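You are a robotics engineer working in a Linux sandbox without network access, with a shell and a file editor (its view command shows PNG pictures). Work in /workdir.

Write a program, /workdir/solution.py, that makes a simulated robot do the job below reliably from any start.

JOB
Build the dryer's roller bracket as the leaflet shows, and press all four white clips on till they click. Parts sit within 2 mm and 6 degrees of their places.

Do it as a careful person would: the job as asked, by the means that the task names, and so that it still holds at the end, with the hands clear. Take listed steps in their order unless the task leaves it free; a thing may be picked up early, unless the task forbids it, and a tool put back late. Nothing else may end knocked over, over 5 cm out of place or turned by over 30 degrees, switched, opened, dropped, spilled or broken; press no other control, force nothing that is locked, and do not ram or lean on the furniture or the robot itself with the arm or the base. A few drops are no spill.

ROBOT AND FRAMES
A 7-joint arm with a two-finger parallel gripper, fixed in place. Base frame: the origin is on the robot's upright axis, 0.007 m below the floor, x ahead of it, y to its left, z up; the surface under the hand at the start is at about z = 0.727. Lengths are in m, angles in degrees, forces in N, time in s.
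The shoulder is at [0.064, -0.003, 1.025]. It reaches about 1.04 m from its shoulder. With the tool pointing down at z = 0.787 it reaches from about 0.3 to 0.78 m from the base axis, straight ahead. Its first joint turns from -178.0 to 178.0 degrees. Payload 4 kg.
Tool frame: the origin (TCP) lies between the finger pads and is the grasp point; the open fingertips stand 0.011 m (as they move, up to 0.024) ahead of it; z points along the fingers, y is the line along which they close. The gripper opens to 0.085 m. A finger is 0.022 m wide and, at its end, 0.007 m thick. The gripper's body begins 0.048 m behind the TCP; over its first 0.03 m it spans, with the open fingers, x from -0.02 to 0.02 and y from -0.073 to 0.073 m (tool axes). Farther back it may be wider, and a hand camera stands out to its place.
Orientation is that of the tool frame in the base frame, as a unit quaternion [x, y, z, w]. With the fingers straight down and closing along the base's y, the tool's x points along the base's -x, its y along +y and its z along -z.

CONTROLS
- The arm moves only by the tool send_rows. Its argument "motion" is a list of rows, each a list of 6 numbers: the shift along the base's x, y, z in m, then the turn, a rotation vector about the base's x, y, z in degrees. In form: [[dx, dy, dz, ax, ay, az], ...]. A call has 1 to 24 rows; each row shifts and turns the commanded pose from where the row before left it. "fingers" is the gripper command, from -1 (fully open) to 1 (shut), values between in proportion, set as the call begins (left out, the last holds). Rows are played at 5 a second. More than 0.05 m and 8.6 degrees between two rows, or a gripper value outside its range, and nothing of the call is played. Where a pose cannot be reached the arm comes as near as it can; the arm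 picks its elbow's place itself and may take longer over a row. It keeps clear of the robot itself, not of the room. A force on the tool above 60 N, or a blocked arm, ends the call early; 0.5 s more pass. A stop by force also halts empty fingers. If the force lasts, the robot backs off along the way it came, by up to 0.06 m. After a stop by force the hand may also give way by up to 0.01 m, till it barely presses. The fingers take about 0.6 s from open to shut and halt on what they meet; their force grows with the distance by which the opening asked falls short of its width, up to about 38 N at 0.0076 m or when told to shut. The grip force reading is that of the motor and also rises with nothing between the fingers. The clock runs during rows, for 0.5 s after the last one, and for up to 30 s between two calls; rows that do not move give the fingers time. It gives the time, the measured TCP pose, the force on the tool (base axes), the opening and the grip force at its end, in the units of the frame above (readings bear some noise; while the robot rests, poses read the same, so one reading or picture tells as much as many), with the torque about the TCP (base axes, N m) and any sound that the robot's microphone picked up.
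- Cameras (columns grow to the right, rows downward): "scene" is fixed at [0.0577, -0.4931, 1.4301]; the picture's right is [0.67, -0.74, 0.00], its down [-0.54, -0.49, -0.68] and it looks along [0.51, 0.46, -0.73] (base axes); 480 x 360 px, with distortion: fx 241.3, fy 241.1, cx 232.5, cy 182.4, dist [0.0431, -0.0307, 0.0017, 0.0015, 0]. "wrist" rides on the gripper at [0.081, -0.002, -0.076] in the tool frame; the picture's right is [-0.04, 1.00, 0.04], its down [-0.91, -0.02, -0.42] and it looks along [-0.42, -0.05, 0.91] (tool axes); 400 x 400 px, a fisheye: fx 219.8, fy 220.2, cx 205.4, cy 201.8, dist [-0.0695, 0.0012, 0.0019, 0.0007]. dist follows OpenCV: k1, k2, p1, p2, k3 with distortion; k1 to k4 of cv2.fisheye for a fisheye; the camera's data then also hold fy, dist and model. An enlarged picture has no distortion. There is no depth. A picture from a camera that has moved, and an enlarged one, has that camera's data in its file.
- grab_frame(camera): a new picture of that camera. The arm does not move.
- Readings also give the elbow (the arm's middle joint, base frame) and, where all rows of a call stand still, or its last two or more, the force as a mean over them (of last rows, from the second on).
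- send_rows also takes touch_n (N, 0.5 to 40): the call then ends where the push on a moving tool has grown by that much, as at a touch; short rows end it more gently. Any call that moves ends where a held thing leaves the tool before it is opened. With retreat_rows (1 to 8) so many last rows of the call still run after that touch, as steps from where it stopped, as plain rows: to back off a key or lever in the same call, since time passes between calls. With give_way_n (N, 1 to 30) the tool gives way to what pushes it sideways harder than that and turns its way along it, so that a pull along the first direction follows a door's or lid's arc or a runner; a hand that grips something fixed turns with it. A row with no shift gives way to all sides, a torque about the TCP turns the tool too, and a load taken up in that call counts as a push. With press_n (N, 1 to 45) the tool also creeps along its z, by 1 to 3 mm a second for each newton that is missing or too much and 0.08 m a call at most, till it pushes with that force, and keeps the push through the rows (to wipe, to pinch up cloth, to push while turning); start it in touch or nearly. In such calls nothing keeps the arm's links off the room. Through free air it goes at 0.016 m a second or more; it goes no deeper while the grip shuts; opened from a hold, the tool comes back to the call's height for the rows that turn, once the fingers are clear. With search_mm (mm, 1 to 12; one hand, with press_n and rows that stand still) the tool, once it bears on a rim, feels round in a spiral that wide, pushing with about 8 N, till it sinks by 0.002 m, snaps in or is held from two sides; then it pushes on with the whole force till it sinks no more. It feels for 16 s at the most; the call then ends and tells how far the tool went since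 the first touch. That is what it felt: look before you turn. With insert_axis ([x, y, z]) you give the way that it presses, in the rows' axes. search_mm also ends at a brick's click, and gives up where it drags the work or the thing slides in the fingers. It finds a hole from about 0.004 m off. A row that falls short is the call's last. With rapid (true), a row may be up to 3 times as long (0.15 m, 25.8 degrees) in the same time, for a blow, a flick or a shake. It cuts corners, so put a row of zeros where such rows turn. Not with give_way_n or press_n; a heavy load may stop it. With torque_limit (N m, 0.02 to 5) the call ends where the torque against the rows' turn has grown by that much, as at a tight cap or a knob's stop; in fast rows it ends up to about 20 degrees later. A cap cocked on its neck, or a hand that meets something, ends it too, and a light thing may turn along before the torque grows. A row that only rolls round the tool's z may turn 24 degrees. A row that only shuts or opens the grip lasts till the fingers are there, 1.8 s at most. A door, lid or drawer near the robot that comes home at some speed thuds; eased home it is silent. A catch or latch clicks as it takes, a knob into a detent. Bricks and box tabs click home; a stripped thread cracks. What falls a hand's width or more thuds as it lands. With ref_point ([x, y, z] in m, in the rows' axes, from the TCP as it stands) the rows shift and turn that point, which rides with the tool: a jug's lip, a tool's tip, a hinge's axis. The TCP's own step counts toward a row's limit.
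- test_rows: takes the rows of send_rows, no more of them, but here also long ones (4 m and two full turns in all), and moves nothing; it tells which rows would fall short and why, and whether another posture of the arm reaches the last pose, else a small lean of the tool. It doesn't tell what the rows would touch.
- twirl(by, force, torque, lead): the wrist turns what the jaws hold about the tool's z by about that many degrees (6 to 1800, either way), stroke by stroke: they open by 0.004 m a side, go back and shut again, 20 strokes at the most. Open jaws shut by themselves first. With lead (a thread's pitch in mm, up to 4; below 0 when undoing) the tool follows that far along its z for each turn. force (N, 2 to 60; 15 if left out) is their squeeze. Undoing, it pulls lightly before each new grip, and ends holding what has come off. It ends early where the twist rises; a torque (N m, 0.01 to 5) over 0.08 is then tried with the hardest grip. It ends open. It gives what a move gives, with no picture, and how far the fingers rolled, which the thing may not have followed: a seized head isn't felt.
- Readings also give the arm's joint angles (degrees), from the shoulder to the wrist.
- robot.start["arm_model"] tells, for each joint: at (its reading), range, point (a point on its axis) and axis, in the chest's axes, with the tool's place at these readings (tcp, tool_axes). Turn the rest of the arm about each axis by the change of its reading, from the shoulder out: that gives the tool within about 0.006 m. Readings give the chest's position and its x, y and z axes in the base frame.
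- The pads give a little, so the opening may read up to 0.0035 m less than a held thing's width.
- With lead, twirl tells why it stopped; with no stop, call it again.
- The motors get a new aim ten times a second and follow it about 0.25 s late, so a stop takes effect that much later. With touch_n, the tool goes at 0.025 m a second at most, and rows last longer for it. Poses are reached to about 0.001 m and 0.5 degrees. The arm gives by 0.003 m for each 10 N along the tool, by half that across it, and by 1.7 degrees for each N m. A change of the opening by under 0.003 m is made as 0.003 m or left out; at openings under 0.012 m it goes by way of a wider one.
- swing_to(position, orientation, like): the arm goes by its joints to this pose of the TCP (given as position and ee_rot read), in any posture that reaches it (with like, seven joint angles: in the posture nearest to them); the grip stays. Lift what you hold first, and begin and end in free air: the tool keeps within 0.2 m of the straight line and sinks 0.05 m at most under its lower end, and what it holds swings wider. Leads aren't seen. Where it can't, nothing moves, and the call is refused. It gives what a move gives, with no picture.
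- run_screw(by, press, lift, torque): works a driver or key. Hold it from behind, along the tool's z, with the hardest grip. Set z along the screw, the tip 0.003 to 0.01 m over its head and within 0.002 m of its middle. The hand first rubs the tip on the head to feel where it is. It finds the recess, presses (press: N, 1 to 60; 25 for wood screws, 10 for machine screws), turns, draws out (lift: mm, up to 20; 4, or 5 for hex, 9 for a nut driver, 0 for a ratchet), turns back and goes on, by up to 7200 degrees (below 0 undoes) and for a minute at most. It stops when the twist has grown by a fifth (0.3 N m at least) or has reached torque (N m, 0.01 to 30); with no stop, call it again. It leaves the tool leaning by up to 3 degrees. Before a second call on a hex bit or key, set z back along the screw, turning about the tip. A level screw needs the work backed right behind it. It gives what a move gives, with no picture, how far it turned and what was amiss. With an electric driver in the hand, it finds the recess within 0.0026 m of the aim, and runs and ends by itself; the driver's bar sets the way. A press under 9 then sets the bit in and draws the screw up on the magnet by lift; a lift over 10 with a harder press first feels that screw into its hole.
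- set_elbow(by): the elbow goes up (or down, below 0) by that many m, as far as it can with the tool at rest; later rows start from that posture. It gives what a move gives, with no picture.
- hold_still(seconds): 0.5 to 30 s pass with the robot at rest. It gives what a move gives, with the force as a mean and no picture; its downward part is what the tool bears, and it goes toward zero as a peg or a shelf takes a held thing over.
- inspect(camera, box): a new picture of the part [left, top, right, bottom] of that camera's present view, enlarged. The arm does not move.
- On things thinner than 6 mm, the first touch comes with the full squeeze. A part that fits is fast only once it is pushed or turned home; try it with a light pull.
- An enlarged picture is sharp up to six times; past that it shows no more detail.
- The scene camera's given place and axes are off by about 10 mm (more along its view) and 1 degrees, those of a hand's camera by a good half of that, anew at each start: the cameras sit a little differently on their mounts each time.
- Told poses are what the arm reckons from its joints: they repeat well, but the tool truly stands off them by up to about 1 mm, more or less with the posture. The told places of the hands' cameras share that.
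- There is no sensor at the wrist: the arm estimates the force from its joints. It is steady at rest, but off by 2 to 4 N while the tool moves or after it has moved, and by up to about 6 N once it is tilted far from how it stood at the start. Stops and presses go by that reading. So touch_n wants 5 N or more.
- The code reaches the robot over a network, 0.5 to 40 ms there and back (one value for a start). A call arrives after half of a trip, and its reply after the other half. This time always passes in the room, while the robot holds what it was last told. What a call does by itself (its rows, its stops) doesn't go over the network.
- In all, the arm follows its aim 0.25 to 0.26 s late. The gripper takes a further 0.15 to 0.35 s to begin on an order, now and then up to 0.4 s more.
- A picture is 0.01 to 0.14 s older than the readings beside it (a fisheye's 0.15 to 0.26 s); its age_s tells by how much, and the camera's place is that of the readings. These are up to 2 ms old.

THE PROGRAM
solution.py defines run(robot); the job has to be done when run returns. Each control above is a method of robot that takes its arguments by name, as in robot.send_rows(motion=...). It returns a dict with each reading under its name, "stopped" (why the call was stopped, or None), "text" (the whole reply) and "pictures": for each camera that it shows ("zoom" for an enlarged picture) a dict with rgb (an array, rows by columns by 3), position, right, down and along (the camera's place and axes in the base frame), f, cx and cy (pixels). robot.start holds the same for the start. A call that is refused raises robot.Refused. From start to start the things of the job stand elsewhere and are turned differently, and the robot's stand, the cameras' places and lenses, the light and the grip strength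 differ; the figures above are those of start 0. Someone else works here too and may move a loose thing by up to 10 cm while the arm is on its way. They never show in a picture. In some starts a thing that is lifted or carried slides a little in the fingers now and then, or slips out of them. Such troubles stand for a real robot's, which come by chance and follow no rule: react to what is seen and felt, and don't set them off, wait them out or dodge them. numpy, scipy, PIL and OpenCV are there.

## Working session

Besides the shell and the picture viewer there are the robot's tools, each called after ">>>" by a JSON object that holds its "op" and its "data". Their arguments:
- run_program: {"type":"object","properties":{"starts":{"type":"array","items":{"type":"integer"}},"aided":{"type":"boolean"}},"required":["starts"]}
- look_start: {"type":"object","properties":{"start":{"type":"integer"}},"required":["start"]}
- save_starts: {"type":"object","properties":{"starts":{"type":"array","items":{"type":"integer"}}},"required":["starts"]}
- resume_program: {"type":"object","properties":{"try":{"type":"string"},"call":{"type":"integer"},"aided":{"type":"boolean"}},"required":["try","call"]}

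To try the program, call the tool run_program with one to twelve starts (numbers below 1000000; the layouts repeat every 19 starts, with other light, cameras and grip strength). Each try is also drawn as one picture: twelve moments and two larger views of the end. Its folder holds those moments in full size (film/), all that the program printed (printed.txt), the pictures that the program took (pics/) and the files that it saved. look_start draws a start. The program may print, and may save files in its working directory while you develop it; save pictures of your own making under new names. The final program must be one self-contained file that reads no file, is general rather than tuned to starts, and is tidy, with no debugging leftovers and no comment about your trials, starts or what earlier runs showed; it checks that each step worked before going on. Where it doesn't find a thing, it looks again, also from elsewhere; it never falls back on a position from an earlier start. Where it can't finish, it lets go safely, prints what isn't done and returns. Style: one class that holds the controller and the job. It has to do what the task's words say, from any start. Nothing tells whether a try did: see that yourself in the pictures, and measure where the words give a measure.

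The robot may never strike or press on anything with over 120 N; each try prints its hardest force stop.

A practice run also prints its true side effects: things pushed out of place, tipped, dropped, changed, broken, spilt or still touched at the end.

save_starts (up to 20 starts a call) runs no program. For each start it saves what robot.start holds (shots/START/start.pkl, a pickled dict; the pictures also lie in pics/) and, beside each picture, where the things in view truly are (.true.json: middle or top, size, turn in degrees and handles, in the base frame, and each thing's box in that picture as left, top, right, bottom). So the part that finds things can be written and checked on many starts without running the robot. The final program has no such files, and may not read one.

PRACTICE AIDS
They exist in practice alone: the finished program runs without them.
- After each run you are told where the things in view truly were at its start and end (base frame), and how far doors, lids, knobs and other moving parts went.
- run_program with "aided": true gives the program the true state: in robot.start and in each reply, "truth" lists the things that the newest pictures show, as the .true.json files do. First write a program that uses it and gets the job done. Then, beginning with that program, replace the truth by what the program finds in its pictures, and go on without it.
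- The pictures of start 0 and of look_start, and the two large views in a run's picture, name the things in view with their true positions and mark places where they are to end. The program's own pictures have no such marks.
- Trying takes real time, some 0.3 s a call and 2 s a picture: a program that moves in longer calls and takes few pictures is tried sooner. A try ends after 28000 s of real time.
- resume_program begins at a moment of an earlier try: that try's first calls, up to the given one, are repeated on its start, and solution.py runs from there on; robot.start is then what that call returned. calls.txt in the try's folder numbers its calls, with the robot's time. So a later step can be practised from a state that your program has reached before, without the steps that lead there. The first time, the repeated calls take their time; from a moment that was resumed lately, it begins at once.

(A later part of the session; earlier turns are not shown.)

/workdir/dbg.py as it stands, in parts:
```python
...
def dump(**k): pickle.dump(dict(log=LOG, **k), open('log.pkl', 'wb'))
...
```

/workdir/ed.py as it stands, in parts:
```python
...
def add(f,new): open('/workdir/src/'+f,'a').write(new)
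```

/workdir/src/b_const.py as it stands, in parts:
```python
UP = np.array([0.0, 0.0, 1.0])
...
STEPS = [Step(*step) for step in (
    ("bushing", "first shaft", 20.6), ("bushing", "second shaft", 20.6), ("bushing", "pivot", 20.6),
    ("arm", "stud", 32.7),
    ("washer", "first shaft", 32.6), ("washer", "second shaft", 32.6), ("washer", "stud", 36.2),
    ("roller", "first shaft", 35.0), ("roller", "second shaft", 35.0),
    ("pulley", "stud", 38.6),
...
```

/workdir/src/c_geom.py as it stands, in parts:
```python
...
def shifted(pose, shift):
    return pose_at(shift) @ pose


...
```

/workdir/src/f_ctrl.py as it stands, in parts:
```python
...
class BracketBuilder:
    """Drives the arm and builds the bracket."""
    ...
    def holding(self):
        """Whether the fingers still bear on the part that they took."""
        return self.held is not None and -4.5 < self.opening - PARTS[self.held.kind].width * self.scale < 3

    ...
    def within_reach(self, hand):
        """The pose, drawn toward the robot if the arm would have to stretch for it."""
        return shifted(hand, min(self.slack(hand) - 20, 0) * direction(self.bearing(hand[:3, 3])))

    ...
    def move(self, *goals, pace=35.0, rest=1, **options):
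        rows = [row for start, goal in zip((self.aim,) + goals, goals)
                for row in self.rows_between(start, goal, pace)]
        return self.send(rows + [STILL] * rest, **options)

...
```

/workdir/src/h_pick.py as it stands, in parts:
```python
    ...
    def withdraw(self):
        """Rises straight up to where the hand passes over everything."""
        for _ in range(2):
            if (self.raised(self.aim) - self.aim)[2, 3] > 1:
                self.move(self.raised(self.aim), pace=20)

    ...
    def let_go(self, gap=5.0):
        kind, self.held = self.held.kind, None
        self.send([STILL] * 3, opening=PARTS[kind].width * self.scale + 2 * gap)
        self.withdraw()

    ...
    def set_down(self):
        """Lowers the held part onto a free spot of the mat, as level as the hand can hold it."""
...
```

```bash
cd /workdir && cat src/i_place.py dbg.py build.py res.py x_drop.py x_res.py
```

```text
    # ------------------------------------------------------------ mounting

    def measure_posts(self, step, hand):
        """Moves the bracket's pose onto the posts that a part goes on; tells whether they were seen."""
        feet = []
        for post in posts_of(step):
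            if not self.measure_post(post, hand):
                return False
            feet.append(self.seat(post, 0))
        if len(feet) == 2:
            pin, pivot = feet
            self.bracket = pose_at(pivot[:3, 3], heading((pin - pivot)[:3, 3])) @ np.linalg.inv(pivot) @ self.bracket
        return True

    def feel_in(self, start, depth):
        """Sinks by `depth` while circling, so that a bore slips over its post; tells whether it did."""
        for radius, sunk in ((1.0, 0.0), (2.0, 0.8)):
            path = [radius * (0.2 + 0.8 * share) * direction(1260 * share) - depth * max(share, sunk) * UP
                    for share in np.linspace(0, 1, 21)]
            if not self.move(*(shifted(start, shift) for shift in path + [-depth * UP]), rest=2):
                break
            self.trace("feel", radius, (self.hand - self.aim)[:3, 3], self.reading["ft_force"])  # DEBUG
            if (self.hand - start)[2, 3] + depth < 1.4:
                return True
        return False

    def lower(self, step, turn):
        """Lowers the held part from above its post to its seat; tells whether it slipped over the post."""
        def hand_at(height):
            return self.seat(step.post, height) @ turn @ self.held.grip

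        end = step.height + max(0.3, 0.4 - finger_corners(self.held.grip, self.opening)[:, 2].min())
        begin = max(entry_of(step), end) + 1
        self.move(hand_at(top_of(step) + 5), pace=12)
        if not (self.settle(hand_at(begin), 0.5, touch_n=8) and self.feel_in(hand_at(begin), min(begin - end, 4.5))):
            return False
        for _ in range(3):
            way = np.r_[(self.hand - self.aim)[:2, 3], (hand_at(end) - self.aim)[2, 3]]
            arrived = self.move(shifted(self.aim, way), pace=5, rest=2, touch_n=10)
            self.trace("lowered", arrived, (self.hand - hand_at(end))[:3, 3], self.reading["ft_force"])  # DEBUG
            if arrived or (self.hand - hand_at(end))[2, 3] < 3 or not self.holding():
                break
        return True

    def put_on(self, step):
        """Brings the held part onto its post; tells whether it got there."""
        for _ in range(4):
            if not self.holding() or self.seat_strain(step, self.held.grip) >= REGRIP_COST:
                break
            turn = self.best_turn(step, self.held.grip)
            if not self.measure_posts(step, self.seat(step.post, step.height) @ turn @ self.held.grip):
                self.survey(NEAR_SURVEY)
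                continue
            self.travel(self.seat(step.post, top_of(step) + 14) @ turn @ self.held.grip)
            if not (self.holding() and self.measure_grip()):
                break
            if self.seat_strain(step, self.held.grip) < REGRIP_COST and self.lower(step, turn):
                return True
            self.withdraw()
        return False

    def seated(self, step):
        """The pose of the step's part if two views show it in its place, else None."""
        size, seat = PARTS[step.kind], self.seat(step.post, step.height)
        for post in posts_of(step):
            point = self.seat(post, step.height + min(size.height, 10))[:3, 3]
            views = self.post_views(point, self.aim, min(size.radius, 29) + 8)
            for view in views:
                view.screens.append((self.kit[post], self.bracket))
            turns = [seat @ pose_at(yaw=yaw) for yaw in (range(-60, 60, 6) if step.kind == "clip" else [0])]
            fit = self.locate(views, step.kind, search_shape(views[0], self.kit[step.kind], turns, 2, 0.3)[0].pose)
            self.mark(step.kind, fit, "seated", seat, 2)  # DEBUG
            self.trace("turned", turn_between(seat, fit.pose))  # DEBUG
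            rise, turn = (fit.pose - seat)[2, 3], turn_between(seat, fit.pose)
            if fit.score < FAINT or abs(rise - 0.4) > 1.8 + 2 * (step.kind == "clip") or abs(turn[2]) > 4 or norm(turn) > 9:
                return None
        return fit.pose

    def hanging(self, step):
        """The step's part if it is on its post in any way, else None."""
        seat = self.seat(step.post, step.height)
        part = make_part(step.kind, seat, 0.0)
        top = self.seat(step.post, top_of(step))[2, 3]
        seen = self.examine(part, self.bearing(seat[:3, 3]), np.arange(seat[2, 3], top + 3, 4))
        self.mark(step.kind, part if seen else None, "HUNG", seat)  # DEBUG
        return part if seen and tilt_of(part.pose) < 50 else None

    def mount_part(self, step):
        """Gets a part onto its seat, and fetches it back from wherever else it ends up."""
        stuck, clicks = None, self.clicks
        for _ in range(12):
            self.trace("=====", tuple(step))  # DEBUG
            part = stuck or self.choose(step.kind)
            if self.take(part, step):
                if not self.put_on(step) and self.holding():
                    self.set_down()
                place = self.held.place
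                self.let_go()
            elif stuck:
                place = stuck.pose[:3, 3]
            else:
                part.failures += 1
                continue
            stuck = None
            if apart(pose_at(place), self.seat(step.post, step.height)) < 30:
                pose = self.seated(step)
                if pose is not None and (step.kind != "clip" or self.snap_clip(step, pose, clicks)):
                    return
                stuck = self.hanging(step)
            if stuck:
                stuck.upside_down = pose is not None  # a clip clicks only with its right face up
            else:
                self.look_for(step.kind, place)
        raise RuntimeError(f"the {step.kind} would not go on")

    def press_clip(self, pose):
        """Presses on a clip's hub, a fingertip on each side of the post, till it clicks."""
        hub, clicks = carry(pose, PARTS["clip"].height * self.scale * UP), self.clicks
        start = min((hand_pose(hub + 2 * UP, self.bearing(hub), lean, (-FINGER_HALF_WIDTH * bool(lean), 0, fingertip(11)))
                     for lean in (0, 8, 14, 20, 26)), key=self.strain)
        self.travel(shifted(start, 10 * UP), opening=11)
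        self.settle(start, 0.5)
        for _ in range(16):
            force = np.array(self.reading["ft_force"])
            astray = self.reading["stopped"] or apart(self.hand, start) > 4 or (start - self.hand)[2, 3] > 8
            if self.clicks > clicks or force[2] > CLIP_FORCE or astray:
                break
            self.send([np.r_[force[:2] / 6 * (force[2] > 5), -3, 0, 0, 0], STILL, STILL])
            self.trace("press", (self.hand - start)[:3, 3], self.reading["ft_force"], self.reading.get("heard"))  # DEBUG
        self.move(start, pace=6)
        self.send([STILL] * 2, opening=20)
        self.withdraw()

    def snap_clip(self, step, pose, clicks):
        """Presses a seated clip home; tells whether the count of clicks has grown."""
        for _ in range(2):
            if self.clicks == clicks and pose is not None:
                self.press_clip(pose)
                pose = self.seated(step)
        if self.clicks > clicks and pose is None:
            print(f"The clip on the {step.post} has clicked, but was not seen square on its seat.")
        return self.clicks > clicks

    def assemble(self):
        for step in STEPS[len(self.done):]:
            self.mount_part(step)
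            self.done.append(step)
            self.checkpoint()  # DEBUG

    def build(self):
        washers = self.find_mat()
        if not any(self.calibrate(washer) for washer in sorted(washers, key=lambda point: abs(norm((point - self.shoulder)[:2]) - 540))):
            raise RuntimeError("the camera could not be calibrated")
        if (self.mat.pose[:3, 3] - self.shoulder) @ self.mat.pose[:3, 1] < 0:
            self.mat.pose = self.mat.pose @ pose_at(yaw=180)
        self.survey(NEAR_SURVEY)
        self.checkpoint()  # DEBUG
        self.assemble()
import pickle, sys, time
np.set_printoptions(precision=2, suppress=True, linewidth=220, legacy='1.25')
LOG = []; TXT = open('log.txt', 'w'); CALLS = [0]; TRUTH = [[]]
def _trace(self, *a):
    print(f"[{CALLS[0]} {self.reading['time']:.0f}s p{len(LOG)-1}]", *[round(x, 2) if isinstance(x, float) else x for x in a], file=TXT, flush=True)
BracketBuilder.trace = _trace
class Spy:
    def __init__(s, r): s.r = r; s.start = r.start; s.Refused = r.Refused; s.last = r.start; s.calls = open('moves.txt', 'w')
    def __getattr__(s, n):
        def f(**k):
            r = getattr(s.r, n)(**k); CALLS[0] += 1
            fr = sys._getframe(1); st = []
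            while fr and len(st) < 5: st.append(fr.f_code.co_name); fr = fr.f_back
            if 'position' in r:
                s.last = r
                std = ('time','position','ee_rot','ft_force','wrist_torque','opening','gripper_force','joint','elbow','chest','mean force')
                print(CALLS[0], '<'.join(x for x in st if x not in ('send','move','run'))[:28], len(k.get('motion', [])), np.sum(k.get('motion', [[0]*6]), 0)[:3] * 1000, {a: b for a, b in k.items() if a not in ('motion','like','orientation','position')} or '', np.array(r['position']) * 1000, 'F', r['ft_force'], 'op', round(r['opening'] * 1000, 1), r['gripper_force'], np.round(r['joint angles']).astype(int), [l[:150] for l in r['text'].split('\n') if not l.startswith(std)] or '', file=s.calls, flush=True)
            for c, p in r.get('pictures', {}).items():
                TRUTH[0] = r.get('truth') or []
                LOG.append(dict(tag=st[1], pic=p, reading={a: s.last[a] for a in ('position','ee_rot','opening')}, truth=r.get('truth'), call=CALLS[0], fits=[]))
            return r
        return f
def dump(**k): pickle.dump(dict(log=LOG, **k), open('log.pkl', 'wb'))
import copy, traceback
STATES = {}
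def _mark(self, kind, fit, label, ref=None, n=1):
    if fit is None: return self.trace(label, kind, 'NONE')
    for e in LOG[len(LOG) - n:]: e['fits'] = [(kind, fit.pose, f"{label} {fit.score:.2f}")]
    if ref is None: self.trace(label, kind, fit.score, fit.pose[:3, 3], 'tilt', tilt_of(fit.pose))
    else:
        R = pose_at(yaw=heading(self.hand[:3, 0]))[:3, :3]
        self.trace(label, kind, fit.score, (fit.pose - ref)[:3, 3] @ R, f'miss {fit.miss:.2f}' if hasattr(fit, 'miss') else np.round(turn_between(ref, fit.pose) @ R, 1))
def _checkpoint(self):
    STATES[CALLS[0]] = copy.deepcopy({k: v for k, v in vars(self).items() if k not in ('robot', 'reading', 'hand', 'kit', 'done')} | dict(done=len(self.done))); self.trace('checkpoint', CALLS[0])
BracketBuilder.mark = _mark; BracketBuilder.checkpoint = _checkpoint
def run(robot):
    b = BracketBuilder(Spy(robot))
    try: b.build(); print('built', round(b.reading['time']))
    except Exception as e: print(len(b.done), repr(e)); print(traceback.format_exc(), file=TXT, flush=True)
    finally: dump(mount=b.mount, mat=b.mat, scale=b.scale, bracket=b.bracket, truth=robot.start.get('truth'), states=STATES)
"""python3 build.py [final | extra_file] : joins src/* into solution.py; lines ending in '# DEBUG' and dbg.py are left out of the final one"""
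import glob,sys
src=''.join(open(f).read() for f in sorted(glob.glob('/workdir/src/[a-y]_*.py')))
if sys.argv[1:]==['final']:
    src=''.join(l for l in src.splitlines(True) if '# DEBUG' not in l)
else:
    src+='\n'+open('/workdir/dbg.py').read()+''.join(open(f).read() for f in sys.argv[1:])
compile(src,'solution.py','exec'); open('/workdir/solution.py','w').write(src); print(len(src.splitlines()),'lines')
"""res.py RUN CALL [body.py]: builds a solution that resumes with the state of the last checkpoint at or before CALL"""
import sys,pickle,glob,base64,zlib,os
S=pickle.load(open(glob.glob('runs/'+sys.argv[1])[0]+'/log.pkl','rb'))['states']
k=max(c for c in S if c<=int(sys.argv[2])); print('checkpoints',list(S),'using',k)
body=open(sys.argv[3]).read() if len(sys.argv)>3 else 'def job(b):\n    b.assemble()\n'
open('x_res.py','w').write(f'''
import base64, zlib
STATE = {base64.b64encode(zlib.compress(pickle.dumps(S[k])))!r}
{body}
def _build(b):
    vars(b).update(pickle.loads(zlib.decompress(base64.b64decode(STATE)))); b.kit = make_kit(b.scale); b.done = STEPS[:b.done]; job(b)
def _init(b, robot): b.robot = robot; b.clicks = 0; b.held = None; b.note(robot.start)
BracketBuilder.build = _build; BracketBuilder.__init__ = _init
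''')
os.system('python3 build.py x_res.py')

_put_on = BracketBuilder.put_on
DROPPED = set()
def _dropping(self, step):
    if step in DROPPED or not self.holding(): return _put_on(self, step)
    DROPPED.add(step)
    rng = np.random.default_rng(int(self.hand[0, 3] * 1000))
    goal = self.raised(self.seat(step.post, step.height) @ self.best_turn(step, self.held.grip) @ self.held.grip)
    goal = shifted(goal, -45 * direction(heading(goal[:3, 0])) - 55 * direction(heading(goal[:3, 0]) + 90))
    rows = self.rows_between(self.aim, goal, 35); k = int(rng.uniform(0, 1) * max(len(rows) - 2, 1))
    if k: self.send(rows[:k])
    w = PARTS[step.kind].width * self.scale
    self.send((rows[k:k + 4] + [STILL] * 4)[:4], opening=w + 8)
    self.send([STILL] * 2, opening=max(w - 10, 0))
    self.trace('TESTDROP', step.kind, self.hand[:3, 3])
    return False
BracketBuilder.put_on = _dropping

import base64, zlib
STATE = b'eJysvXdwXNeV7ouGZubeGdsKJMWAnHPubjQywEyRChRlSZREkQQziUBkIueMRiM1cgYIgiAyCBJEYA5ikCznINuyZMvjse/cO/PHe/VC1at531r7dESD0kxd1NbR6dMndRP7h+9be+11iv+uVWVtxT8FWi/1PxxPPHs8IV27z1r9QvzZJK16Y3JmUkpOwJHj59NOBiRlJmacjU9Li8/Rqr9/JO3k8fPJ6RlpmccztC1a9d/znlr1f0s+IXZp0e6zqtBulx3TVmkPaL32yfb93b6/q9Se+Qf135/IyEk5SQdZnwrT1lSL919Qy6K0b7755t7/wA8v9lllaI/VbC9+X3n6/1r/f/5b7Jfrt5x+JflK7MneLcEtfjErHX9xTXmnriLu99L2D8V+t59WnlO0nOhYeevtnaGnS9+LW/B6c+z/+3D3SnnD+pdj/5/2KPF5//32/xGR+PByZW2c1XN//j1Wi9tQ/33S+czkDO2Zvz/z3+lznfkn00+1Dvep+Gw66+v/+LfYgTCP84Ghqbe3jp6KuLaSEBt13vuTyuS/xdr8vw3RdTtTY7+a/r9nfoP9dvX9PP0XK6m3HT78y781/eM3sbHpiT3n2hJuP72gefHms9TYx/ca93+F/S7/fdZ//LvsH+58p/v8u8STyen456CvGP9/6Z2zSSmJJ9+MTzqZnhJ/nL517wNa+rd+Ie30sdUf541GavteqNKeeUltnRls/M+Tb+mfZ5vVO/+Nry+TYWHNS92PzOKNGt7Gj34f031l0qlkVob/Vh//3JObX2v1Fhnfgcxso9kWs43SLcssXuJ5NyQzugcsbV/879uDvA/tiNRmJw2UZvUXZ/QXp/Xkn+/MS+7MTe7OTx0qvzBYmtlXlNZTmEIrhamdOYkdOYk9hal9hWn9RWkj5RcuV+ddLMvqL0xFGy7NvFyZM1FXcKUm70p1/qWKnIGitL78lMGi9JHy7LHq/LGq3Kn6IrQrtXlj1bljNXmzjaVXm8qvNpcvd6tv9WqWO+tWutR3+xvvDzTd62+83V1/s7MOy7u9Dbc61cvtNTdaKm9oKxdbq5faa5Y7apc6ahZaq9CuNpXNNZRO1BXitJercnEboxXZIxXZA8Vp3blJvfnn0XrykjuyE3D/3byOz4KGD4IP2JmLFXyolJ785N4CLM+3ZydQy0lov3C2I/tcZ3ZiZ3ZCa9aZtgtnO3MS+gpS+otSB4rTL5ZfuFiehavgqxsoyegvyegrSsXX1VuU0ldMXxF2wzfTU3C+Oz+pKzep40JCW+YZnKorL7mvAGfIGCzNGCrL7CtO78xNastOaLtA123LPteOrzo3qaswpTn3/Ol39ym9XTydtng621BzsfV0svH3cAjxdQn1d1ehBXiEBXpiXenrGurnrvRzU/p7hocERijk4UpFeGgoWkRoGC9DI1QqsSWMVlQRaFhRqcR2lUKhUipVCqVKGYqVsFBVGFYUSi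yxZ3h< truncated 474975 characters >LfflJ7HI2OtHP21pXUt8eHRA6gI93w/GYm9e3sJA8hdKSV34yuob69uf/dW3SkYz8aPaC+VeRSjkRHeqonS4H69tWzq3vRkT78mzOP+tbC9Sc/OtLlrEdVqW//SBo0oiO9Yl5xIfVthcP7l+hIhy4S20R9e6niggw60kMrTz2nvjVZqhKEjrShav0W6tsVXt1f0ZHO11pdRn37s+GaNjrSoobMbf+d367WSkNH2s+i8wX1bdCFX3PQke5w3LyL+tboc+IxdKS1vGPeUN8u2WhYiY50OvPXHurbb1dZpdGR5oncU099mzvwIBAdaZfEDCPqW3/tw93oSDfen/WO+nbX7Xnb0JFWeWZxkPpWaOJ5MjrS16sef6K+7djrPAsd6en3gmbUt3ezFh9BR9qy+3g79a0HR3UZOtIVP19bUt9qWPlKoCMtM2PFF+pb3qerAtCRDuM9d4z69r1gcyc60j8WtvZS3ya5hGxFR9pIZr0D9a3Tqw2J6EgXKF8doL5dxOc2Ax1pMc1BF+pb1uc6D9CRPq2/8yf17Vd7icPoSHeaJbtR374RnpiHjvQ2B5YR6tuH5Q1F6EhneB7yor6Ndr3jgo4074W8CepbvyXnlqIjffzq/NPUt1avjWvRkW665TCD+naHp7w/OtKqWZXnqG/XSnHKoSMd92T57P/uJzR8bkNHmuWVL5P6duz0o4voSFu9e89Jfdu26pI6OtKVXQph1LflH2wG0ZFeORw+l/o2I5ARj450+HTvJerbCAXhPehID3Nr8VPfurUPTmWCI71XNCGS+vZQWOU9wSv/mz+SHhemvt2yId7Mf/h/cz2vDvbwNiZDXX1YBh3pnAubQnqamQzjy6Je6EgLX4vm2fLx3z74ReMVOtLet39ejH3HZCw6/lYRHem2LF2+X43/1m0h6SZ0pDWepl/dXc9kXHh6yg0d6ZRXbEKpNUzGY6sXAuhIc743j2F5w2QMcYjkoSPt+KVwofErJkPyvu0+dKTrhgVuUvca7yv8g460IsvxpdS9Fyc4o9CRjuZ5fZu6t+z2IRV0pCdEpSWpe0e1M9+hI22+4mwqde+awYlT6EiXKrXIUPdaXdstjI601FbVTOre6I03C9CRDta7soa69/XngQPoSA+YDtyn7p3BVB9FR1rffocCda/ymogYdKRzPZJyqXvtG9vXoyMtHDitQt2b4LXuIzrSPleMC6l7m5ae9UJHuj0hV426l7OyXhQd6a335j2n7lV3FH+MjnTqY/st1L1fpb7moSPN+bKilLpX/0TQX3Sknd4u20bd+/j5SlV0pOs7fV5Q90pyv/ZAR1rpx7ud1L0XDzg+Qkc6Zkr+DXXvaBLvGDrSE1zhe6h7LX9kbUBH2kKkt4669/UmfW90pMukNI2oe5WDhx+jIy2tGP+Wujfh7ZUJdKRDtowdoO7lFFfahI70gO7eT9S9Pa2Z4+hIG5jcN6XuLTw16IOOdJ4tVzt1b/g8+Sl0pEVOHbWk7rVMP3kaHWnfgOIu6l4ljXyWUnCk2y+JHaPu5cv7OfM7ONKa8ad6qXsf9XjM1gNHOi2z3p6610Jkij0XHGmuwtUD1L3zImcLKYIj7VzJdKHufTK8THUCHOmGxs5h6l6LLx/Zt4Ajrdyx2Y26l90/5+EncKRjB2P+UvcWNNc0JoIjPTnxy5O618azvOYDONKHOfUmqHu5Q0y/XABHulzojh91r83B9x3LwZFeITl7htW/7m2/IjPUCo50qPzhc9S93OPdTuhID6o/mUXdq2qZ1O8JjrThbiEmda/1y8MO6EjnG7tyUvdGyC35zg+OtKjNm1Dq3idRzbboSPu5rZhL3es2rfPrHTjSHWfPXaLu5Xp45yE60loRrQuoe28d5TyBjnT6jfWR1L0qorby6Ehz37kqTN1b/abyhys40i4Fg7HUvdZnpB6gI91YvnMRde+Y4nkXdKRVGpLjqXsjvnauRUf6ejvLcupeqTiNQR5wpKf6DyVR9z7Zc+seOtKW43lS1L3pM1jy0ZGuYOdLp+49eShLEB1pGUFHWepe9Vwzd3Skw8Rf3KXu5ZrL+xYd6SE5cTnq3rc2T5XQkTba7JdN3XurxOEaOtIFuz4oUvc6iIn9Rkd64UHFfOpeFfcqI3SkTx+9uJ66l7XWKwcd6Y4T3x5T976RWcmPjvS2M1qbqXujz304gY50RnhCEXWvVQuzAR1pnrhxDereNSqqCuhIH0/fV07dOxbRcxkd6ca8B9upe8u/RQ6jI61axv2KujdCc5sBOtJxdcd0qHtNbv5+gI70dGtJNXWv1EjSfHSkrfoW6VP3DusbHUdHumLUo4G698mdmXXoSK+c07iXupc566EcOtLh/GvfU/camF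tGoCP9Y1mwMXXvxWb2EXSk96790kzdezKoPRUd6QI1hjl1r7FywX50pMV2Xv9M3aveeXEOOtL++/9YUfdKRhzLR0e601q/m7qXc5P6MXSkt7tm2lD3DvUKCqEjnXF6znfq3qbIgQp0pHnDLB2pex9vrXBHR9o19ukgde+toRtS6Eg3pQq7UvcG3nB7i470+twTv6h7HXbuDkRHOq6k2p26V/+vhDI60iy1MqPUvSpJE1/QkbZuCfCm7hXTb7yGjnTlt7ZJ6l7WqTta6EjLjmzwp+7tyTj3Gx3p8FmRrNS9b/YfSr5/43/zYb4fAdS9D9kU9opO/m8efOT9SZu//9aZk2YK6Ev3uyr8Lf71b9+vDDyHvrS+f7jnwuF/z9HCrAb0pXPCesdPDjIZG5rvbUdfWvi6pl91H5PhfHa6B31pn7R4lhXfmIykFXpM9KXbcsfOnun59/5enbACfemtpXtnfepiMnjcfrxAXzql9v4FxQ4mQ2Ohhi360pytXJzUvaeKL3OgL+30/WgodW/msc509KXrRop5qXs/8yjuRF9aafaiS9S9gjkB39CXjlngsYC6d5dxUzD60hNLG65R9/qzSMmiL22xZo0wdW9uinsV+tKlG4NiqXt7dSrt0ZeW3tElRt27+KcQN/rSIfvU46l7DWNsMtGXHrCKXUbdy1R/pIO+tMHx34nUvU+/cPSjL53npydF3TscYhyGvrRI6J006l5p+Tur0Zf2jZktS91r8n78DfrS7SmH71L3Lp+MbkZfWjPnyVrq3pAdGxahL51WLJRN3fv72idT9KW5alwVqXvNO3xuoi/t3Pwmj7r35ZrFbehL1/euWE/dK+/9fAn60sp/zz2m7o2rtLBAXzqWrW0Tde9sftZb6EtPzt9QRN3rYpH4GX3pw0uuaVD3fszUXI6+dNmqoTLq3q2jXyzRl16xYdd26l7jEN7t6EuHbk95Sd27RkL/BfrSg0YzdKh7Zzy9sgN9aUNLk2rq3qa9b1+hL53nnK9H3Zs+IKyDvrSoL18Dde8Ib34s+tJ+wY57qXsTGGo30Jf+HPXiHXXvdtfiePSltZLFjal7m7eHaf4GXzot26+ZuvfAvrVX/MCX5i76YEbdW3RinttO8KVd3ih+pu51EUs9cBB86YaPF62oe7+u3JHaAb60ytdvX6h7q62W6KMvHftby4a6V0o+Vhd96SnWW9+oe/1ZBHTQl7acN+FA3evQU5mEvnT5ov2D1L3RuufF0ZeWkc0+Tt1blqtxG33pUFWeX9S9Q2Isy9CXHtKycf/vPkPA03j0pY0MS0eoe5PcNs1FXzrfYrE3de9Gmbhq9KUXOnlOUvfWNY+FoS/t5914mrr3WMTB3ehLdzDXslL3Tm4t4EZfeltkcAB179W/gq/Rl05P/DKbunflHbcQ9KV5HjCCqHuLzBp3oi/t8uw6F3XvPj4FTvSlG6v+hFH39pVfeom+tOoH/XnUvWc9h5joS1/vzrxM3RsaKZ2EvvT0zzkC1L37h97ORF/acoZVFHXv8p2BVuhLV/A+E6HuHUhUKkVfeqWYSBx176PJruXoS4fJnFxM3Ruw/+pZ9KV/KNckUPfuebC1A31pI82V4tS9olw/t6AvXaB/Ppm694v17VvoS4uZt0tT995/pj8DfenTDhszqHu9hWccRl+60zNyFXXvNtf7RehLb7vw4x517/zX5kvRl864qrOOurdFcq4/+tK8t1MfUvemnX7Whr708SxWZerekx8c1dGXbnpiWkDdu1lhUTz60utfFWyg7uUMez1lB7503LsFT6l7G7u9zdCXZvnipP7f/0EwZJ+hL201/LKYutch9uMi9KUrpyU0qXuVfwX5oi8ty+NfQd07IzVuAH3pcNFP2tS93YYnb6IvPSytXEXd+5pFRxd96b1Kl3ZT9z64Kz51FnzpRxp9NdS9Ucbjd9GXXqS33YC612dOgyn60v6mtxupey1zMnjQl+6ym9xH3bv98Nmn6Etrexz4QN27mtfYEX3pO+cfHqLuXfB43SL0pede4W2l7h05xvEGfWnXBFsL6t5W/s8+6Eu/vVvWQd1bWlywCn3pDY+XHKHuTXeKaEZf+sYLr57/vIWFNqHoS89422RL3Xvyhboa+tLWnXJ91L0H3YT60Jd+MRTiRN2rvnzw+s60/81XTXUPUfdK1lTsyplz7P/npXrV7RpzgxgmGa/U0J2WNpOxiuMOYrhPDoeiOx1sH/DlN0cQ45LewhZ0pwc82o7tmRPE2L/9gjG60waBG76lsQUxQvvfjaE7nXvlmgMraxCj+MqK6+hOi9waGjg0/a8f1ntuRHfa596u47kT/9a99pef0J1uf5zyk3fsX1cEivqgO635coY7de/VVfZi6E6nvjUZoe59Wf/4CbrTXF35Xt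S9Ux7cpuhOO/3gm6TuVVhiOonudP2U42nqXpvyuzfQnVbmfjmDuveG/dQmdKdjRCQCqHvr5+9pRXd6Uur0bOre2QXxfuhOWyh+ZFL3bjQbWozudNkWJS7qXhe2Lc/RnV6xJyKMujcp45I5utMhJt/nUvd+1OuYRnd60HbbZepe3r/yCehOG5y6xU/dq3njHAPd6byAiUjqXo+tje3oTote3i9C3XuoYQfrO3CnfeOzr1P3li35roHu9OdMnsXUvWscQs+hO61ZaJNA3RtdsLoM3em0ytLl1L2ss2rY1MCd5m5anEzd66DvooXutHOHpzR179sb8wPRnW4YbEyn7mV8y65Ad1p5cu0q6t4MZaM5t8CdjuUMuUfdy3/u93Z0p6eEuuWoe31rIpnoTh+W3PKQurdaxeUyutPl8nFK1L0JtdkLuMGdXsH4m0/d62b7+yq606G7DTZQ9+5gVRU8Du70kPHdJ9S9Yte9otCdNrRhV6fubTvmtS4T3Ol8N6ti6t7AmGmF+eBOi557tpW6d01VgLI7uNN+ESIV1L0Zowtc88Cd7rhxUpu6d+iR2gDL6v+501p3al5R9/qzhZakgjudXrByN3VvbUHM5Ftwp3kqztdQ94p5lnguA3fapaFdn7q3m9OkUBbc6cb2jY3UvZs/vM2vAHdaZSByH3VvdKp+LrrT18d/vKfuHdlw9CC609Psuw9R90rdFn+P7rSlYFoLda8Bx+d96E5XiM+0oO71c7nZhO60zDqzDurejHeHjNCdDtv8yJq61z4+tBfd6R+7+Huoe1kNv6ehO2100NmWujd69k4bdKcLjr76Tt27pjBNGt1psZOSTtS9ZY5zetCdPn3Gf4i613jZ0RR0pzvDP7lS9w41lh1Bd3pbnPJv6t5AprgkutMZ6ZdO/de9ame70J3mze8bpe7NHmxPRHf6eNl2H+pe7UR1K3Snm+puT1H3OsvuuYTutGrbpD9174bzU0PoTsf1HZhJ3Tur7a4eutMsYw/PU/fWqZreR3faas5cdureuMvc89CdruS3C6buPdb32Bnd6ZXLy7mpe+W32degOx2+dulF6t7JeNG16E4Pq3nPp+59MfoyHN3pvTvfXqHuvWLoOYDu9KP96wSpe83urtBFd1rsSGg0da/MnPd30Z32d+0Rpe79ZXGBB93prtMaN6h7iwqVHdGd3h52Ywl1bwh/92t0p+/Ejtyi7t3ndG0VutO8aYYS1L3LX2iGojvtmnsvhbq3b9mv7+hOvy3hkKHuLfBO3IXu9Ppa6zvUvWebDO6gO32j5flq6l7dtaxc6E6zfBe9T90rHPTADt1p6xE3eepe1+NyX9CdfjGrLoe6d/9i9mvoTssuWKVC3bupqk0T3emLSy88ou5d7pH/C93p4dUdG6l72SUvJqE7vW/jpmfUvf11R43QnS7UjmZQ9zb4bWZDd3rRvp8l1L0FsoI56E6fsdLVou69+b7fCt3pLpf0SuregPPlC9Cd1vZj20ndayt/oxTd6cwQ89fUvXvaTp5Ad3puTKEuda9iqI44utMnUgTqqHtF10s0oDv99qGLIXXv9Jfxs+hObyiuaqLu/XK5QR7d6ZvVUgeoe1+p3+lAd3pG85mP/zm6fWcvd2X/b36kt9mEujcyxlhDl+9/fTixsUxnkXQQ41ub8jb0qC12LKlxlwhizFIwj0SPumyfl37tsiDG0sAL3ehRS1s3NcgsCWKczDZ3RI865LjcvnNiQYz0A/d50KMe8At53ywSxGidYrmHHrVBaLexslAQgy9ZXxc96ryYLS0X+YMY23fdHkCPWiQ1zrx3fhDD58dwOHrUvjl/P1P3PojauhY96vZiA2vq3u5NV2vQo9asudtN3buwq8sZPeq0ZnZb6l69YKV56FFzfbP6Tt17Xi7wPnrUzn+fOVL3Fr59q4cedQOb6BB176CP9A/0qJX53Fype8XFPS6hRx27pPYXde+Bly/WoUc9uUr2FHVvqLNIPXrUhzcEjlL3lgjYuaJHXb79szd175/HhXzoUa/YqzZF3bvKkushetShllH+1L0W7CaG6FEPOg+zUvdG3sv8iR61oe/u89S919LHpNGjzg9Om0PdO/X7ug161KLRM4Ope200NqWjR+2XbMZN3Vsf3tqLHnVH9qNw6l61T6dXoketVcQ/n7o3RXqZPXrU6W+cr1D3zj1Zcgc9au5PrwSoez2LrPrQo3b5KhlN3dvJPWs1etSNv/1FqXt3H0xxRI9aZWZzHHVvXvL2e+hRX5+nsoS6d0tXXQt61FOLLt+i7uX35TdHj9pStl+cuverwP529KgrVLVTqHuf3Is5jB61zLbEFdS9EdubO9CjDjOcyqDurSja9AI96iGLg6upex2HS16hR23klJNF3Ssgof0GPeoC77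ny1L0ed2Lj0aNeGGSXQ90bumjnjnPgUZ+OLFem7mX5s22FLHjUHYlLH1H3qu4NvW0EHvW2B94bqXt1KjfqoEed8eztU+peluxocfSoeV6vY1D3HvBfsAw96uMfQkuoe+/rhi9Gj7qxu0eTujcgnI0XPWrVXxqV1L3Zv4tD0aOOm3FzB3Vvq8lpLvSop3lHq6h7OcvUgtGjthIz0qXuVZYdY0ePukImq5a6d93LT6XoUa9U4TSk7n3hs+EcetThmkeaqHvN5GI00KP+oV+0n7r3V+ffGehR7zVf+JG6NzhqXzF61AUO7ibUvUt35fqjRy3mVddK3Zs3tYCBHrX/hVWHqXt1sl2n/4JH3Xn1Qid1b8eRumfoUW+/3XGEutdDRM4PPeqMrE1fqXt534RvQo+a92m0HXWvQZG7H3rUrq9+9lH3LhKVakWPuumdrjN179cTTZvQo17/Jf0HdW/Om4Ab6FHHDbOdpO49La04KQgeNQuLxR/q3p1nOk3Qo7bmeexB3Svw6fIT9KgrRQXHqXvbFTXE0KOWXXHcl7r3TvgPb/Sow5VeT1P3un9N+IQe9bCG9Fnq3i0aehvRo96nd5aNupc7bjoWPepHpi2B1L3vft8bewAe9SJ7VQ7q3sQ9ZsboUft7XAmh7nVK5ylEj7rr/AAPde+GmU9F0KPWvrIjgrqXzdTBEz3qOwlJfNS9tXkLP6BHPffe9FXq3th5VaroUZ94bCxE3XvUzisaPeq3L3JjqHvly2RGdMCj3vB2nhh171R4nyx61Dc67W9S93ZtLPuEHvWMHxVLqXtffr0egh71kallidS9WddObESP+gWXryR171WNXd/Ro14l8j6VutdrcPl19KgvSimspO41jxvbiR71T4XwTOperR31Y+hR79/Su4a6d+Wf9Az0qAt1NR9Q985LPGOMHvVik3iF/3yGPQc50aM+azuWS937aUKuED3qL+57Val7i9PZ7dCj3hFwv5C6N2Vfuwh61JmXuDZR94bOLHiJHvW8+KPPqXuP37/oiR71ycziLdS9+02PyaBH/e6RWBl1rxqn+gf0qDdWntpG3bs8XzDI7+n/5srShQV/NwcxPAQS96BHHasosFFfLYhxxaYqHj3qyS0uTzPWBzEOneppQ4/68J4qdTaVIEbEIlV/9KjLTKRKTBWDGOWlzKXoUa+wO6OZvy6IMWb7oQg96tBTzRXz1gYx1sxbeRg96sEAlR12q4IYVnleM8LAoza8fLmqVCaIEW1SdQs96rz4/t3Ut29YxTTQoxa9q11Lfcua7tCBHrVfYaIB9a3Knqdn0aP+XDnVSH3r8JtHHD1qraaD+6lvb103K0WPOq0j5wP17dstWVboUXMPzTWhvuX6Oj1zGDxql0m7Vupb9XC9JPSoGzgrLKhvTyre0kSPWkV4WSf1bcbHH13oUcdK+hyhvm311ziPHvWU/Lse6lt+6SuS6FFbMuTtqG+133SWo0ddvjusj/rW74TiUfSoZQ59daK+zRY5P3s/eNShNlt/UN/WnL6zGz3qIbebJ6hvVV/rhKNHbXRu9Df17W3hgWr0qPMjjDyob7mPXJy7ADzqhTezxqhv3R/I6aFH7XeH05f6tn2yLgI96o6CI9PUt9o7T9ShR72tougM9W12JD+fB3jU6Q0L2ahvxTpzDdCj5vnsHkh9G7h2/xX0qF0G6tipb4e8RxrQo24cXxVCfZsToSCDHrUqB5OH+pYp456BHvV1wc6L1LcmJQWy6FFPi2/mo75de2j8/5q677+cGj+O41eojFRUGq6m0iIzDbcc0qCQllLRNNNSyKhLISdNqlsaSKGBShoiUWlI3KWsrLoSZTVkJL4+vr+8zx/xeb8e53Eez5OHHrX7nOQE6tvRg4t00KO+YzQ4hfr2oqzABvSotSxXJ1Pf2locdkOPOtoxZyr17fC+CZ7oUfdtFEynvjV1Ub6HHrVtoKsS9a3GgbWZguBRlx4oz6C+5dxOi5oLHjU3dooa9e3pvhCzZvCoQ1P9z1Pf8qSuKqBH3ZndqEl9K+fYGoUetWmJeh71bYC6VSR61DnVYTrUt41fGiLQoxZtfp5PfTu5I+M2etT+L/XnUd8aLXddgh516/vjV6lvt+bLV6JHbfDjox71bZL0MyP0qFOFV1yjvr0dcuIGetQcqax/qG+/9mulo0ftocK5SX0bc451QY+6dpbTEupb1XVvuehRay8qrqK+vTbRrB096pgVk0ypb61uZaWgR92/1ruO+vZN4Bgn9KjtvGpXUN+GaHjIoUddFqByj/pWsv3WE/So5Xn7V1Pf5sQqJaNHzYt+/B/1LWMc6oAeNf/kPFvq27ah59LoUZtfiGmjvl1gl74NPercq+8cqG8FLq+8ix61WNWyZ9S3jWNHtNCjDnhwyo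X69oR7XiR61G3Pf7ykvvW47tSDHrVhr5079a3OlAkr0KNO+5bPp7797nstGz1qASGRTdS31fVbxqFH7Smx6R31bew02S3oUdcp3d5Gfbtuf10detQzdOQ/Ut+qPdqlgR517MLdftS3n2erH0GPesC8pZ/6tjyyrRs9ant7nSDq2wj+ITP0qK95sF+pb62NdM+jR63gzw/++173BF8IPeoDIYt/Ut++7Tu+ET3qrqMnQ6hvCy2M76BHbZ78hZP/p29DsvrV0KPOO2cVTn1r/vvMIfSoxYtyBalvJR3XdKFHveOW0BHqW19Hngp61I+a3MZT39oJOTSjR23Yfj2K+tbwyqww9KjT30mLUd8quQrPRY961NeAeOpbwYkvX6NH7TWmSYL6tresOB496vpJmknUtw82xixBj3qG4kEZ6ttiiY196FHHzXh5kvo2pXLRGfSoBw0M5alvD2yXWoMe9VqzxFPUt5vkPnDQoy63/axMfWtZW52PHrWCu0Um9e3cwFRX9KjDfM9N//t/NOVAcfSo3+wTyKa+HblnUYke9fJIZ23q24490/zQo774b8lF6ts69WFF9Kh9J+erNtuzjLCFmCP60i2KE85r27KMSrpeNvrSC2Zu1Dy05k8HdtzsR1/6pOGt3BerWObiEfHj6Ev/MuPq6FuyTIeO2zz0pd3sduXHL2cZ6daCFvSla9yb5/aasozF3lGB6Etr+M28umwZy/CUbSTRl47af0QvfQnLXK09W4S+9OfIzjLq1Z7tg7boS9ucMPqHelVR0uQL+tIlWckV1Ku21xIT0ZeWuzLIUK+yrm900ZcOqVxdRb1aIaTXhr50x70cE+rVgbyInehLmzwTrKNe1bB5PAV96ey3riuoV52/a5SgLy0yVN5IvRp/Kngt+tJ+o6VXU6/eMWn4ir70Q/GA/6hXh3vlTqAvradwz4Z6dfaxbfroS6doa7RRr3rpX3+MvvRv/XAH6tWTL0SC0Zd2N33xlHr1/kEXWfSl79gYuFCvjrV33oG+tKZbwkvqVf+MkSvoS0f7fHKjXn32MX0Qfem+vSv41KsmCxld9KVt2ayN1Kv5Ea+D0JcuTeK8o16VexhWjL701EynbdSrYUqqX9GXDi0o/kC9+t67Rg996c6KSX7Uq/ZlG3ejL23a6N1PvVopOLYMfemcJ7WBf79DsM7+jr60aLfKV+pVjUWJgehL+w/uD6ZeHW599AV96VaBJ8PUq/d95HahL60vNj+EevWssMs39KVTubGcoD+9uvP0qWD0pTlaPWHUqwkB1V/Ql/bQMxGkXjXMXP4NfenaZacjqFc7Wpt+oC+tZT08jnp1stiFH+hLx2ywj6JereR7/o4AX7rfu0CUepVnLfs0Fnxpuz0i8dSrnBj/96vBly6L2CRBvVrkodP3HHxpbuLtROrVuZzJQ+PAl+ZlyMtQr0Y2RQ1kgi/Nv7z7JPUqP1W4bzH40mY3WrjUq+m6S3ahL53boHOKerUx9dcXQ/ClRR+zytSr30ZfD0RfOqCLf5Z6VXVb8EAr+NJt/YunU69aNS8IQF/agJNygXq1grtnN/rSaROHtKhX7R481kNfmjN1zUXq1d5wva+HwJf21MibRb16QC+pGH3pOl3hQurVKb2DQehLaxu7z6dezUu30UVfOtbqRjH16jLrwkEl8KX7XWQMqFefCk4qQl/aftuOcupVvzLfHehLX9vdtIh6VWh701z0peUPa1b+/f5WaWZ/OfjSB44fXEq9KttT44C+NP/0y2rqVb5xUCn60uaXDM2oVy+nqcqgL51XnlhPvbr3a8su9KXF6j9bUK+argl/hL70jjaLJurVSblz9dCXbus8Z0W92j6mIwl9acM+gRbq1fPr44fQl07/5WxHvRpQytijLy0gUvqIenXR5M9X0Zf2kpVYR7061vuUFPrSddN92qlXW2pWBaEvPWN+/Xrq1XTFXw/Rl45bovqaenVr8MX56EsPrAr1oF7VbXFOQF96rfPTLupVzkyRQfSlr23R3Uy92nC43AZ9aYVdcT3Uq0mvtl5BXzp7JCsuz4dlknh73dETFpkgICHk/efetpwtRE/YT8Y5ccMWlklceULQFDzhh2ol0mUbWaZh4G0WesJ68yafnOzJMr+TDUzRE05htnO93VhmPhP5Bj3hXyvr0mvWs8zmN08Poyfs7jRNWdGZZdKitNXRE76zOeTsbkeWaZ67rxY9Yc2dT9T+9syTxk3oCUeHz79APfNPqPzYXPCEP8fFalHP+Kv5XEBP2Da9J4965tzdCnP0hEtzTWZRzzzzF3uHnvDUstMF1DPiMq4sesKhd4bnUc+YVORroifc0WJfTD0T7CnQgJ6w6esCfeqZS+Ott6InnPNRpJx6pjM/Yzx6whN/blpEPSOzdiAHPW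H/cVU3qWdWjhhboCf8cIrCUuqZsLMJvegJ66sGV1PPlCzvOoqecOqch6bUM+8/6c5AT/i30ax66pmlMyYmoyfsYRlpQT2Tu/vSE/SE7zh23aOekapZLYeesNYmxop6JnRS3zr0hGMCU5qpZ965HEtBT7jvwJAt9YxNzrx29ITtYtc8op65PvSQi55waWqeI/XMdOOdLugJc3OE26ln4mKl09ET5pW4r6ee+fGs9AV6wp3VN15Rz9RaFRmhJ2zWLONBPZPybugmesI5L3d0Uc/4hBksQU9Y9EPTJuqZpVP33UZPOOCHZg/1zJSiCmP0hFuFD3lTz/RYCtSgJ2wg9eoj9cyeuxFR6Amnqiz0p55RGRGJRU+YMztpgHrmmIvqtD7whD0X9QVRz7yq1NEoB0+4doXlN+qZyjh+kSR4wtoO5/dQz4h39C2oAk84xmvUCPXMfKnCujfgCfcHuIRSz/ALzldxwRO255UKUM9Ynl+1AT3hsmiJg9QzmUH1zugJy6f4CFHP/DRetg49Yd6F+iPUM1rsS230hPlXVSdQzzh8Ts1BT9i8KjSaeubg2nWa6AnnPngqRj2TXyF9AT1hsRe6x6hn2tVap6MnvKM3TpJ65qBpvTV6wm3fepOoZ6b+UJ+MnrChkJks9UzBxcP/oSecJpGRQj1j5tYVh56wgPKIPPVMu+QyK/SEvXQcTlPPBNRliKEnXLfwigr1zPh9AvfRE56xXDSLeub0LNcY9IRj7beoU88s6KxYiZ7wgEd1NvVMY5L8RPSEO96m/Dx8mGVUi7u3oTtqOjQU8iqcZYzGiV9HdzR7tLWA4QGWKSz1k0F3dOKki+HHQ1ime/2tUnRH/RTGCn3YyzJcwcmO6I4+1PY4YhrMMmty3b+jO6pvUDH+9E6WObTmSjK6oymmstHfd7DMta+jDdEd/W0TKGbjzzKf0myfojvq7nY/nnZQdVnWHnRH7/hoSdIOOvZ8kUN3VGvfoSTawZg403J0R6PZVzK0g1UL/nVCd7QvaWEK7eC39u5hdEdtM5PkaQdnhuunojtaWtB3inbQXZP9B91R7k1LFdrBpPtP2tEdDW08n0k7eDdIaz+6o51PRqnTDnK4e+XRHTXtdsmmHdS9ffcGuqM5g6XatINbN3PXozsqOkryEu3gKdHtv9Ad9RfznU07+LDoRjq6o63chkLawXFOoovRHTXQUtOlHdw3qqIC3dFUPV4J7WDXqg2/0R3lmDwzoB1cncJh0B31sF5wnXawrPsMD93R2g3xRrSD0+Yb30J3VHv7+0rawWgeXyAG3NGYPWbGtINDjYeWojvaH5FRQzvoKqseju6oXeKIGe1gg1ddFbqjZRkODbSD8wu3jBkAd1Q+/4ol7aDhiFQkuqO8G6L3aQdFkxwmWIA7ym/YsoZ2sEMnJQrdUfPH1S20g8W1zyfmgzua26VoTzsY6aoUi+6o2MCex7SDLt/dxaXAHQ3gtK2jHXRTtZgWC+5o28Q5z2kHx9o/UBsEd9RwatQG2kFXsVyrQnBH0zS6X9MOXgq4arcP3FGBBUs9aQc/r/29VRbcUU/jtDe0gw/kHvEqwB2ts/q2mXbQ00M7RQ3c0RnrbXppB2U4yklO4I6Gvn7fcy2FZe4Z7atB167zo9l2yWSWuT9tuTa6dqY/Mz5tT2KZMQ3Jd9G1yxn3y7/2OMsY+PVsQ9dOVNpxUCn+z15PWSiCrp2/atHOPTEsk3H9aB66dq1zxL63HGWZR+7tluja6S/euncmyzIi42Z+QNcu1bJmhO7nksv7o9G146xT4tH93GnXNBNdO49Ne0fR/cwdVmhC1642sO0g3c9XZ3x90LXTCpsjTPdTyrxSFF27mNgolu7nio/il9G160/tnkD3MzTBbTW6dnY5S2Pofl4xLPyErl1ZSZo43c+3r0bFoWvHrfl2jO4nN8JmNrp2vGYbKbqf1jMzH6Brx3956V+6n4dbBv3QtTP7ME6O7uf1YJNJ6Nrl/vBMpfv5WTGpAF070bGVCnQ/LaLunUXXLkBq6hm6n1cf+/DRtWtT2TmN7qeCmrgaunYGs//Lovt5xL/AC1270sYO+8QrLOMc+LYJnRzu00VPPub/6eEYZSN0cnjdJ5zML7GMsm7AC3RyOgcHnp/JZRn7Z7dD0MkxG7XadfgCyxw9IKGITk6OWE6H7TmWuanueROdHFF5Qa9LZ1lm8F7RBnRyEpU5/38SAhPcowS9fX13eCW4JESN2ezl7ZmwKmqMp6+PV4KFWJDO/wBnMBgP'
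def job(b):
    b.done = STEPS[:14]; step = STEPS[14]; b.loose = []
    part = b.hanging(step); part.upside_down = True
    print(b.take(part, step)); b.robot.inspect(camera='scene', box=[150, 130, 330, 265]); b.set_down(); b.robot.inspect(camera='scene', box=[150, 130, 390, 310])
    p = b.held.place; b.close_view(p, 50); b.let_go(); b.look_for('clip', p)
    b.mount_part(step); b.done.append(step)
    b.look_for('clip', np.array([600., -120, 0])); b.assemble()

def _build(b):
    vars(b).update(pickle.loads(zlib.decompress(base64.b64decode(STATE)))); b.kit = make_kit(b.scale); b.done = STEPS[:b.done]; job(b)
def _init(b, robot): b.robot = robot; b.clicks = 0; b.held = None; b.note(robot.start)
BracketBuilder.build = _build; BracketBuilder.__init__ = _init
```

```bash
cd /workdir && cat ed.py summ.py lg.py && cat > e8.py <<'EOF'
from ed import *
add('i_place', '''
    def finish(self):
        """Puts down what the hand still holds, and takes the hand well clear."""
        self.withdraw()
        if self.holding():
            self.set_down()
            self.let_go()
        self.move(self.within_reach(shifted(self.aim, max(self.level + 220 - self.aim[2, 3], 0) * UP)))


def run(robot):
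    builder = BracketBuilder(robot)
    for stage in (builder.build, builder.finish):
        try:
            stage()
        except (RuntimeError, robot.Refused) as trouble:
            print(f"Stopped: {trouble}.")
    for kind, post, _ in STEPS[len(builder.done):]:
        print(f"Not done: the {kind} at the {post}.")
''')
EOF
python3 e8.py; tail -30 src/i_place.py
```

```text
import re
def sub(f,old,new):
    s=open('/workdir/src/'+f).read(); assert s.count(old)==1,(f,old,s.count(old)); open('/workdir/src/'+f,'w').write(s.replace(old,new))
def fn(f,name,new):
    """replace a function or method (with its decorator left alone)"""
    s=open('/workdir/src/'+f).read(); m=re.search(r'^( *)def '+name+r'\(.*?\n(?=\n*(?:\1[^ \n]|[^ \n]|\Z))',s,re.S|re.M); assert m,name
    open('/workdir/src/'+f,'w').write(s[:m.start()]+new.lstrip('\n')+s[m.end():])
def add(f,new): open('/workdir/src/'+f,'a').write(new)
"""summ.py GLOB : anomalies of each run, and statistics over all"""
import re,sys,glob,numpy as np
S={}
for r in sorted(glob.glob('runs/'+sys.argv[1])):
    out=[];last=None;snaps=[]
    for l in open(r+'/log.txt'):
        m=re.match(r'\[(\d+) \d+s p(-?\d+)\] (.*)',l)
        if not m:
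            if 'Error' in l and not l.startswith(' '): out.append(l.strip())
            continue
        t=re.sub(r'\[ ','[',re.sub(' +',' ',m[3])); w=t.split(); n=[float(x) for x in re.findall(r'-?\d+\.?\d*',t)]; bad=False
        if w[0]=='TESTDROP': last=None
        elif w[0]=='=====': bad=t==last; last=t; t=re.sub(r"[=(),'\d.]",'',t)+'AGAIN'
        elif 'NONE' in t or w[0].isupper(): bad=True
        elif w[0] in('hover','held','seated','post','free'):
            S.setdefault(w[0]+' '+w[1],[]).append(n[:5])
            bad=(n[0]<.5 and w[0]!='free') or (w[0]=='held' and abs(n[1])>.9) or (w[0]=='post' and (n[4]>.9 or max(map(abs,n[1:4]))>3)) or (w[0]=='seated' and abs(n[3])>1.5 and w[1]!='clip')
        elif w[0]=='feel': bad=n[0]>1 or n[3]>1.2
        elif w[0]=='lowered': bad='False' in t or n[2]>1.8
        elif w[0]=='plan': bad=n[0]>12
        elif w[0]=='press' and 'None' not in t: snaps.append(round(n[5]))
        if bad: out.append(f"{m[1]}/p{m[2]} {t}")
    for l in open(r+'/moves.txt'):
        m=re.search(r"\] (\[['\"].*)",l)
        if m and 'heard: snap' not in l and '_dropping' not in l and not re.search(r"\['[a-z ]*stops so far: \d+'\]",l): out.append('MV '+' '.join(l.split()[:2])[:24]+' '+m[1][2:60])
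    print('##',r[5:],'snaps',snaps,*['\n  '+o[:110] for o in out[:int(sys.argv[2]) if len(sys.argv)>2 else 12]])
if len(sys.argv)>3:
    for k in sorted(S):
        a=np.array(S[k]); print(k,len(a),'score %.2f/%.2f'%(a[:,0].min(),np.median(a[:,0])),*['%.2f±%.2f'%(c.mean(),c.std()) for c in a.T[1:]])
"""lg.py RUN from to [m]: log lines (and moves) between two calls"""
import sys,re,glob
r=glob.glob('runs/'+sys.argv[1])[0]; a,b=int(sys.argv[2]),int(sys.argv[3]); out=[]
for l in open(r+'/log.txt'):
    m=re.match(r'\[(\d+) \d+s (p-?\d+)\] (.*)',l)
    if m and a<=int(m[1])<=b and not m[3].startswith(('turned','checkpoint')): out.append((int(m[1])+.5,f'{m[1]}{m[2]} {m[3]}'))
if len(sys.argv)>4:
    for l in open(r+'/moves.txt'):
        n=int(l.split()[0])
        if a<=n<=b: out.append((n,'   '+re.sub(r' \[[-\d ]+\] ',' ',l.strip())))
for _,l in sorted(out,key=lambda x:x[0]): print(re.sub(r'\[ ','[',re.sub(r'(?<=\S) +',' ',l))[:190])
            self.trace("press", (self.hand - start)[:3, 3], self.reading["ft_force"], self.reading.get("heard"))  # DEBUG
        self.move(start, pace=6)
        self.send([STILL] * 2, opening=20)
        self.withdraw()

    def snap_clip(self, step, pose, clicks):
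        """Presses a seated clip home; tells whether the count of clicks has grown."""
        for _ in range(2):
            if self.clicks == clicks and pose is not None:
                self.press_clip(pose)
                pose = self.seated(step)
        if self.clicks > clicks and pose is None:
            print(f"The clip on the {step.post} has clicked, but was not seen square on its seat.")
        return self.clicks > clicks

    def assemble(self):
        for step in STEPS[len(self.done):]:
            self.mount_part(step)
            self.done.append(step)
            self.checkpoint()  # DEBUG

    def build(self):
        washers = self.find_mat()
        if not any(self.calibrate(washer) for washer in sorted(washers, key=lambda point: abs(norm((point - self.shoulder)[:2]) - 540))):
            raise RuntimeError("the camera could not be calibrated")
        if (self.mat.pose[:3, 3] - self.shoulder) @ self.mat.pose[:3, 1] < 0:
            self.mat.pose = self.mat.pose @ pose_at(yaw=180)
        self.survey(NEAR_SURVEY)
        self.checkpoint()  # DEBUG
        self.assemble()
```

```bash
cd /workdir && rm src/i_place && sed -i "s/add('i_place'/add('i_place.py'/" e8.py && python3 e8.py && python3 - <<'EOF'
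s=open('/workdir/dbg.py').read()
s=s.replace("""    except Exception as e: print(len(b.done), repr(e)); print(traceback.format_exc(), file=TXT, flush=True)
    finally: dump(""","""    except Exception as e: print(len(b.done), repr(e)); print(traceback.format_exc(), file=TXT, flush=True)
    try: b.finish()
    except Exception as e: print('finish', repr(e)); print(traceback.format_exc(), file=TXT, flush=True)
    finally: dump(""")
open('/workdir/dbg.py','w').write(s)
EOF
python3 build.py; ls src
```

```text
1515 lines
a_head.py
b_const.py
c_geom.py
d_shapes.py
e_detect.py
f_ctrl.py
g_find.py
h_pick.py
i_place.py
```

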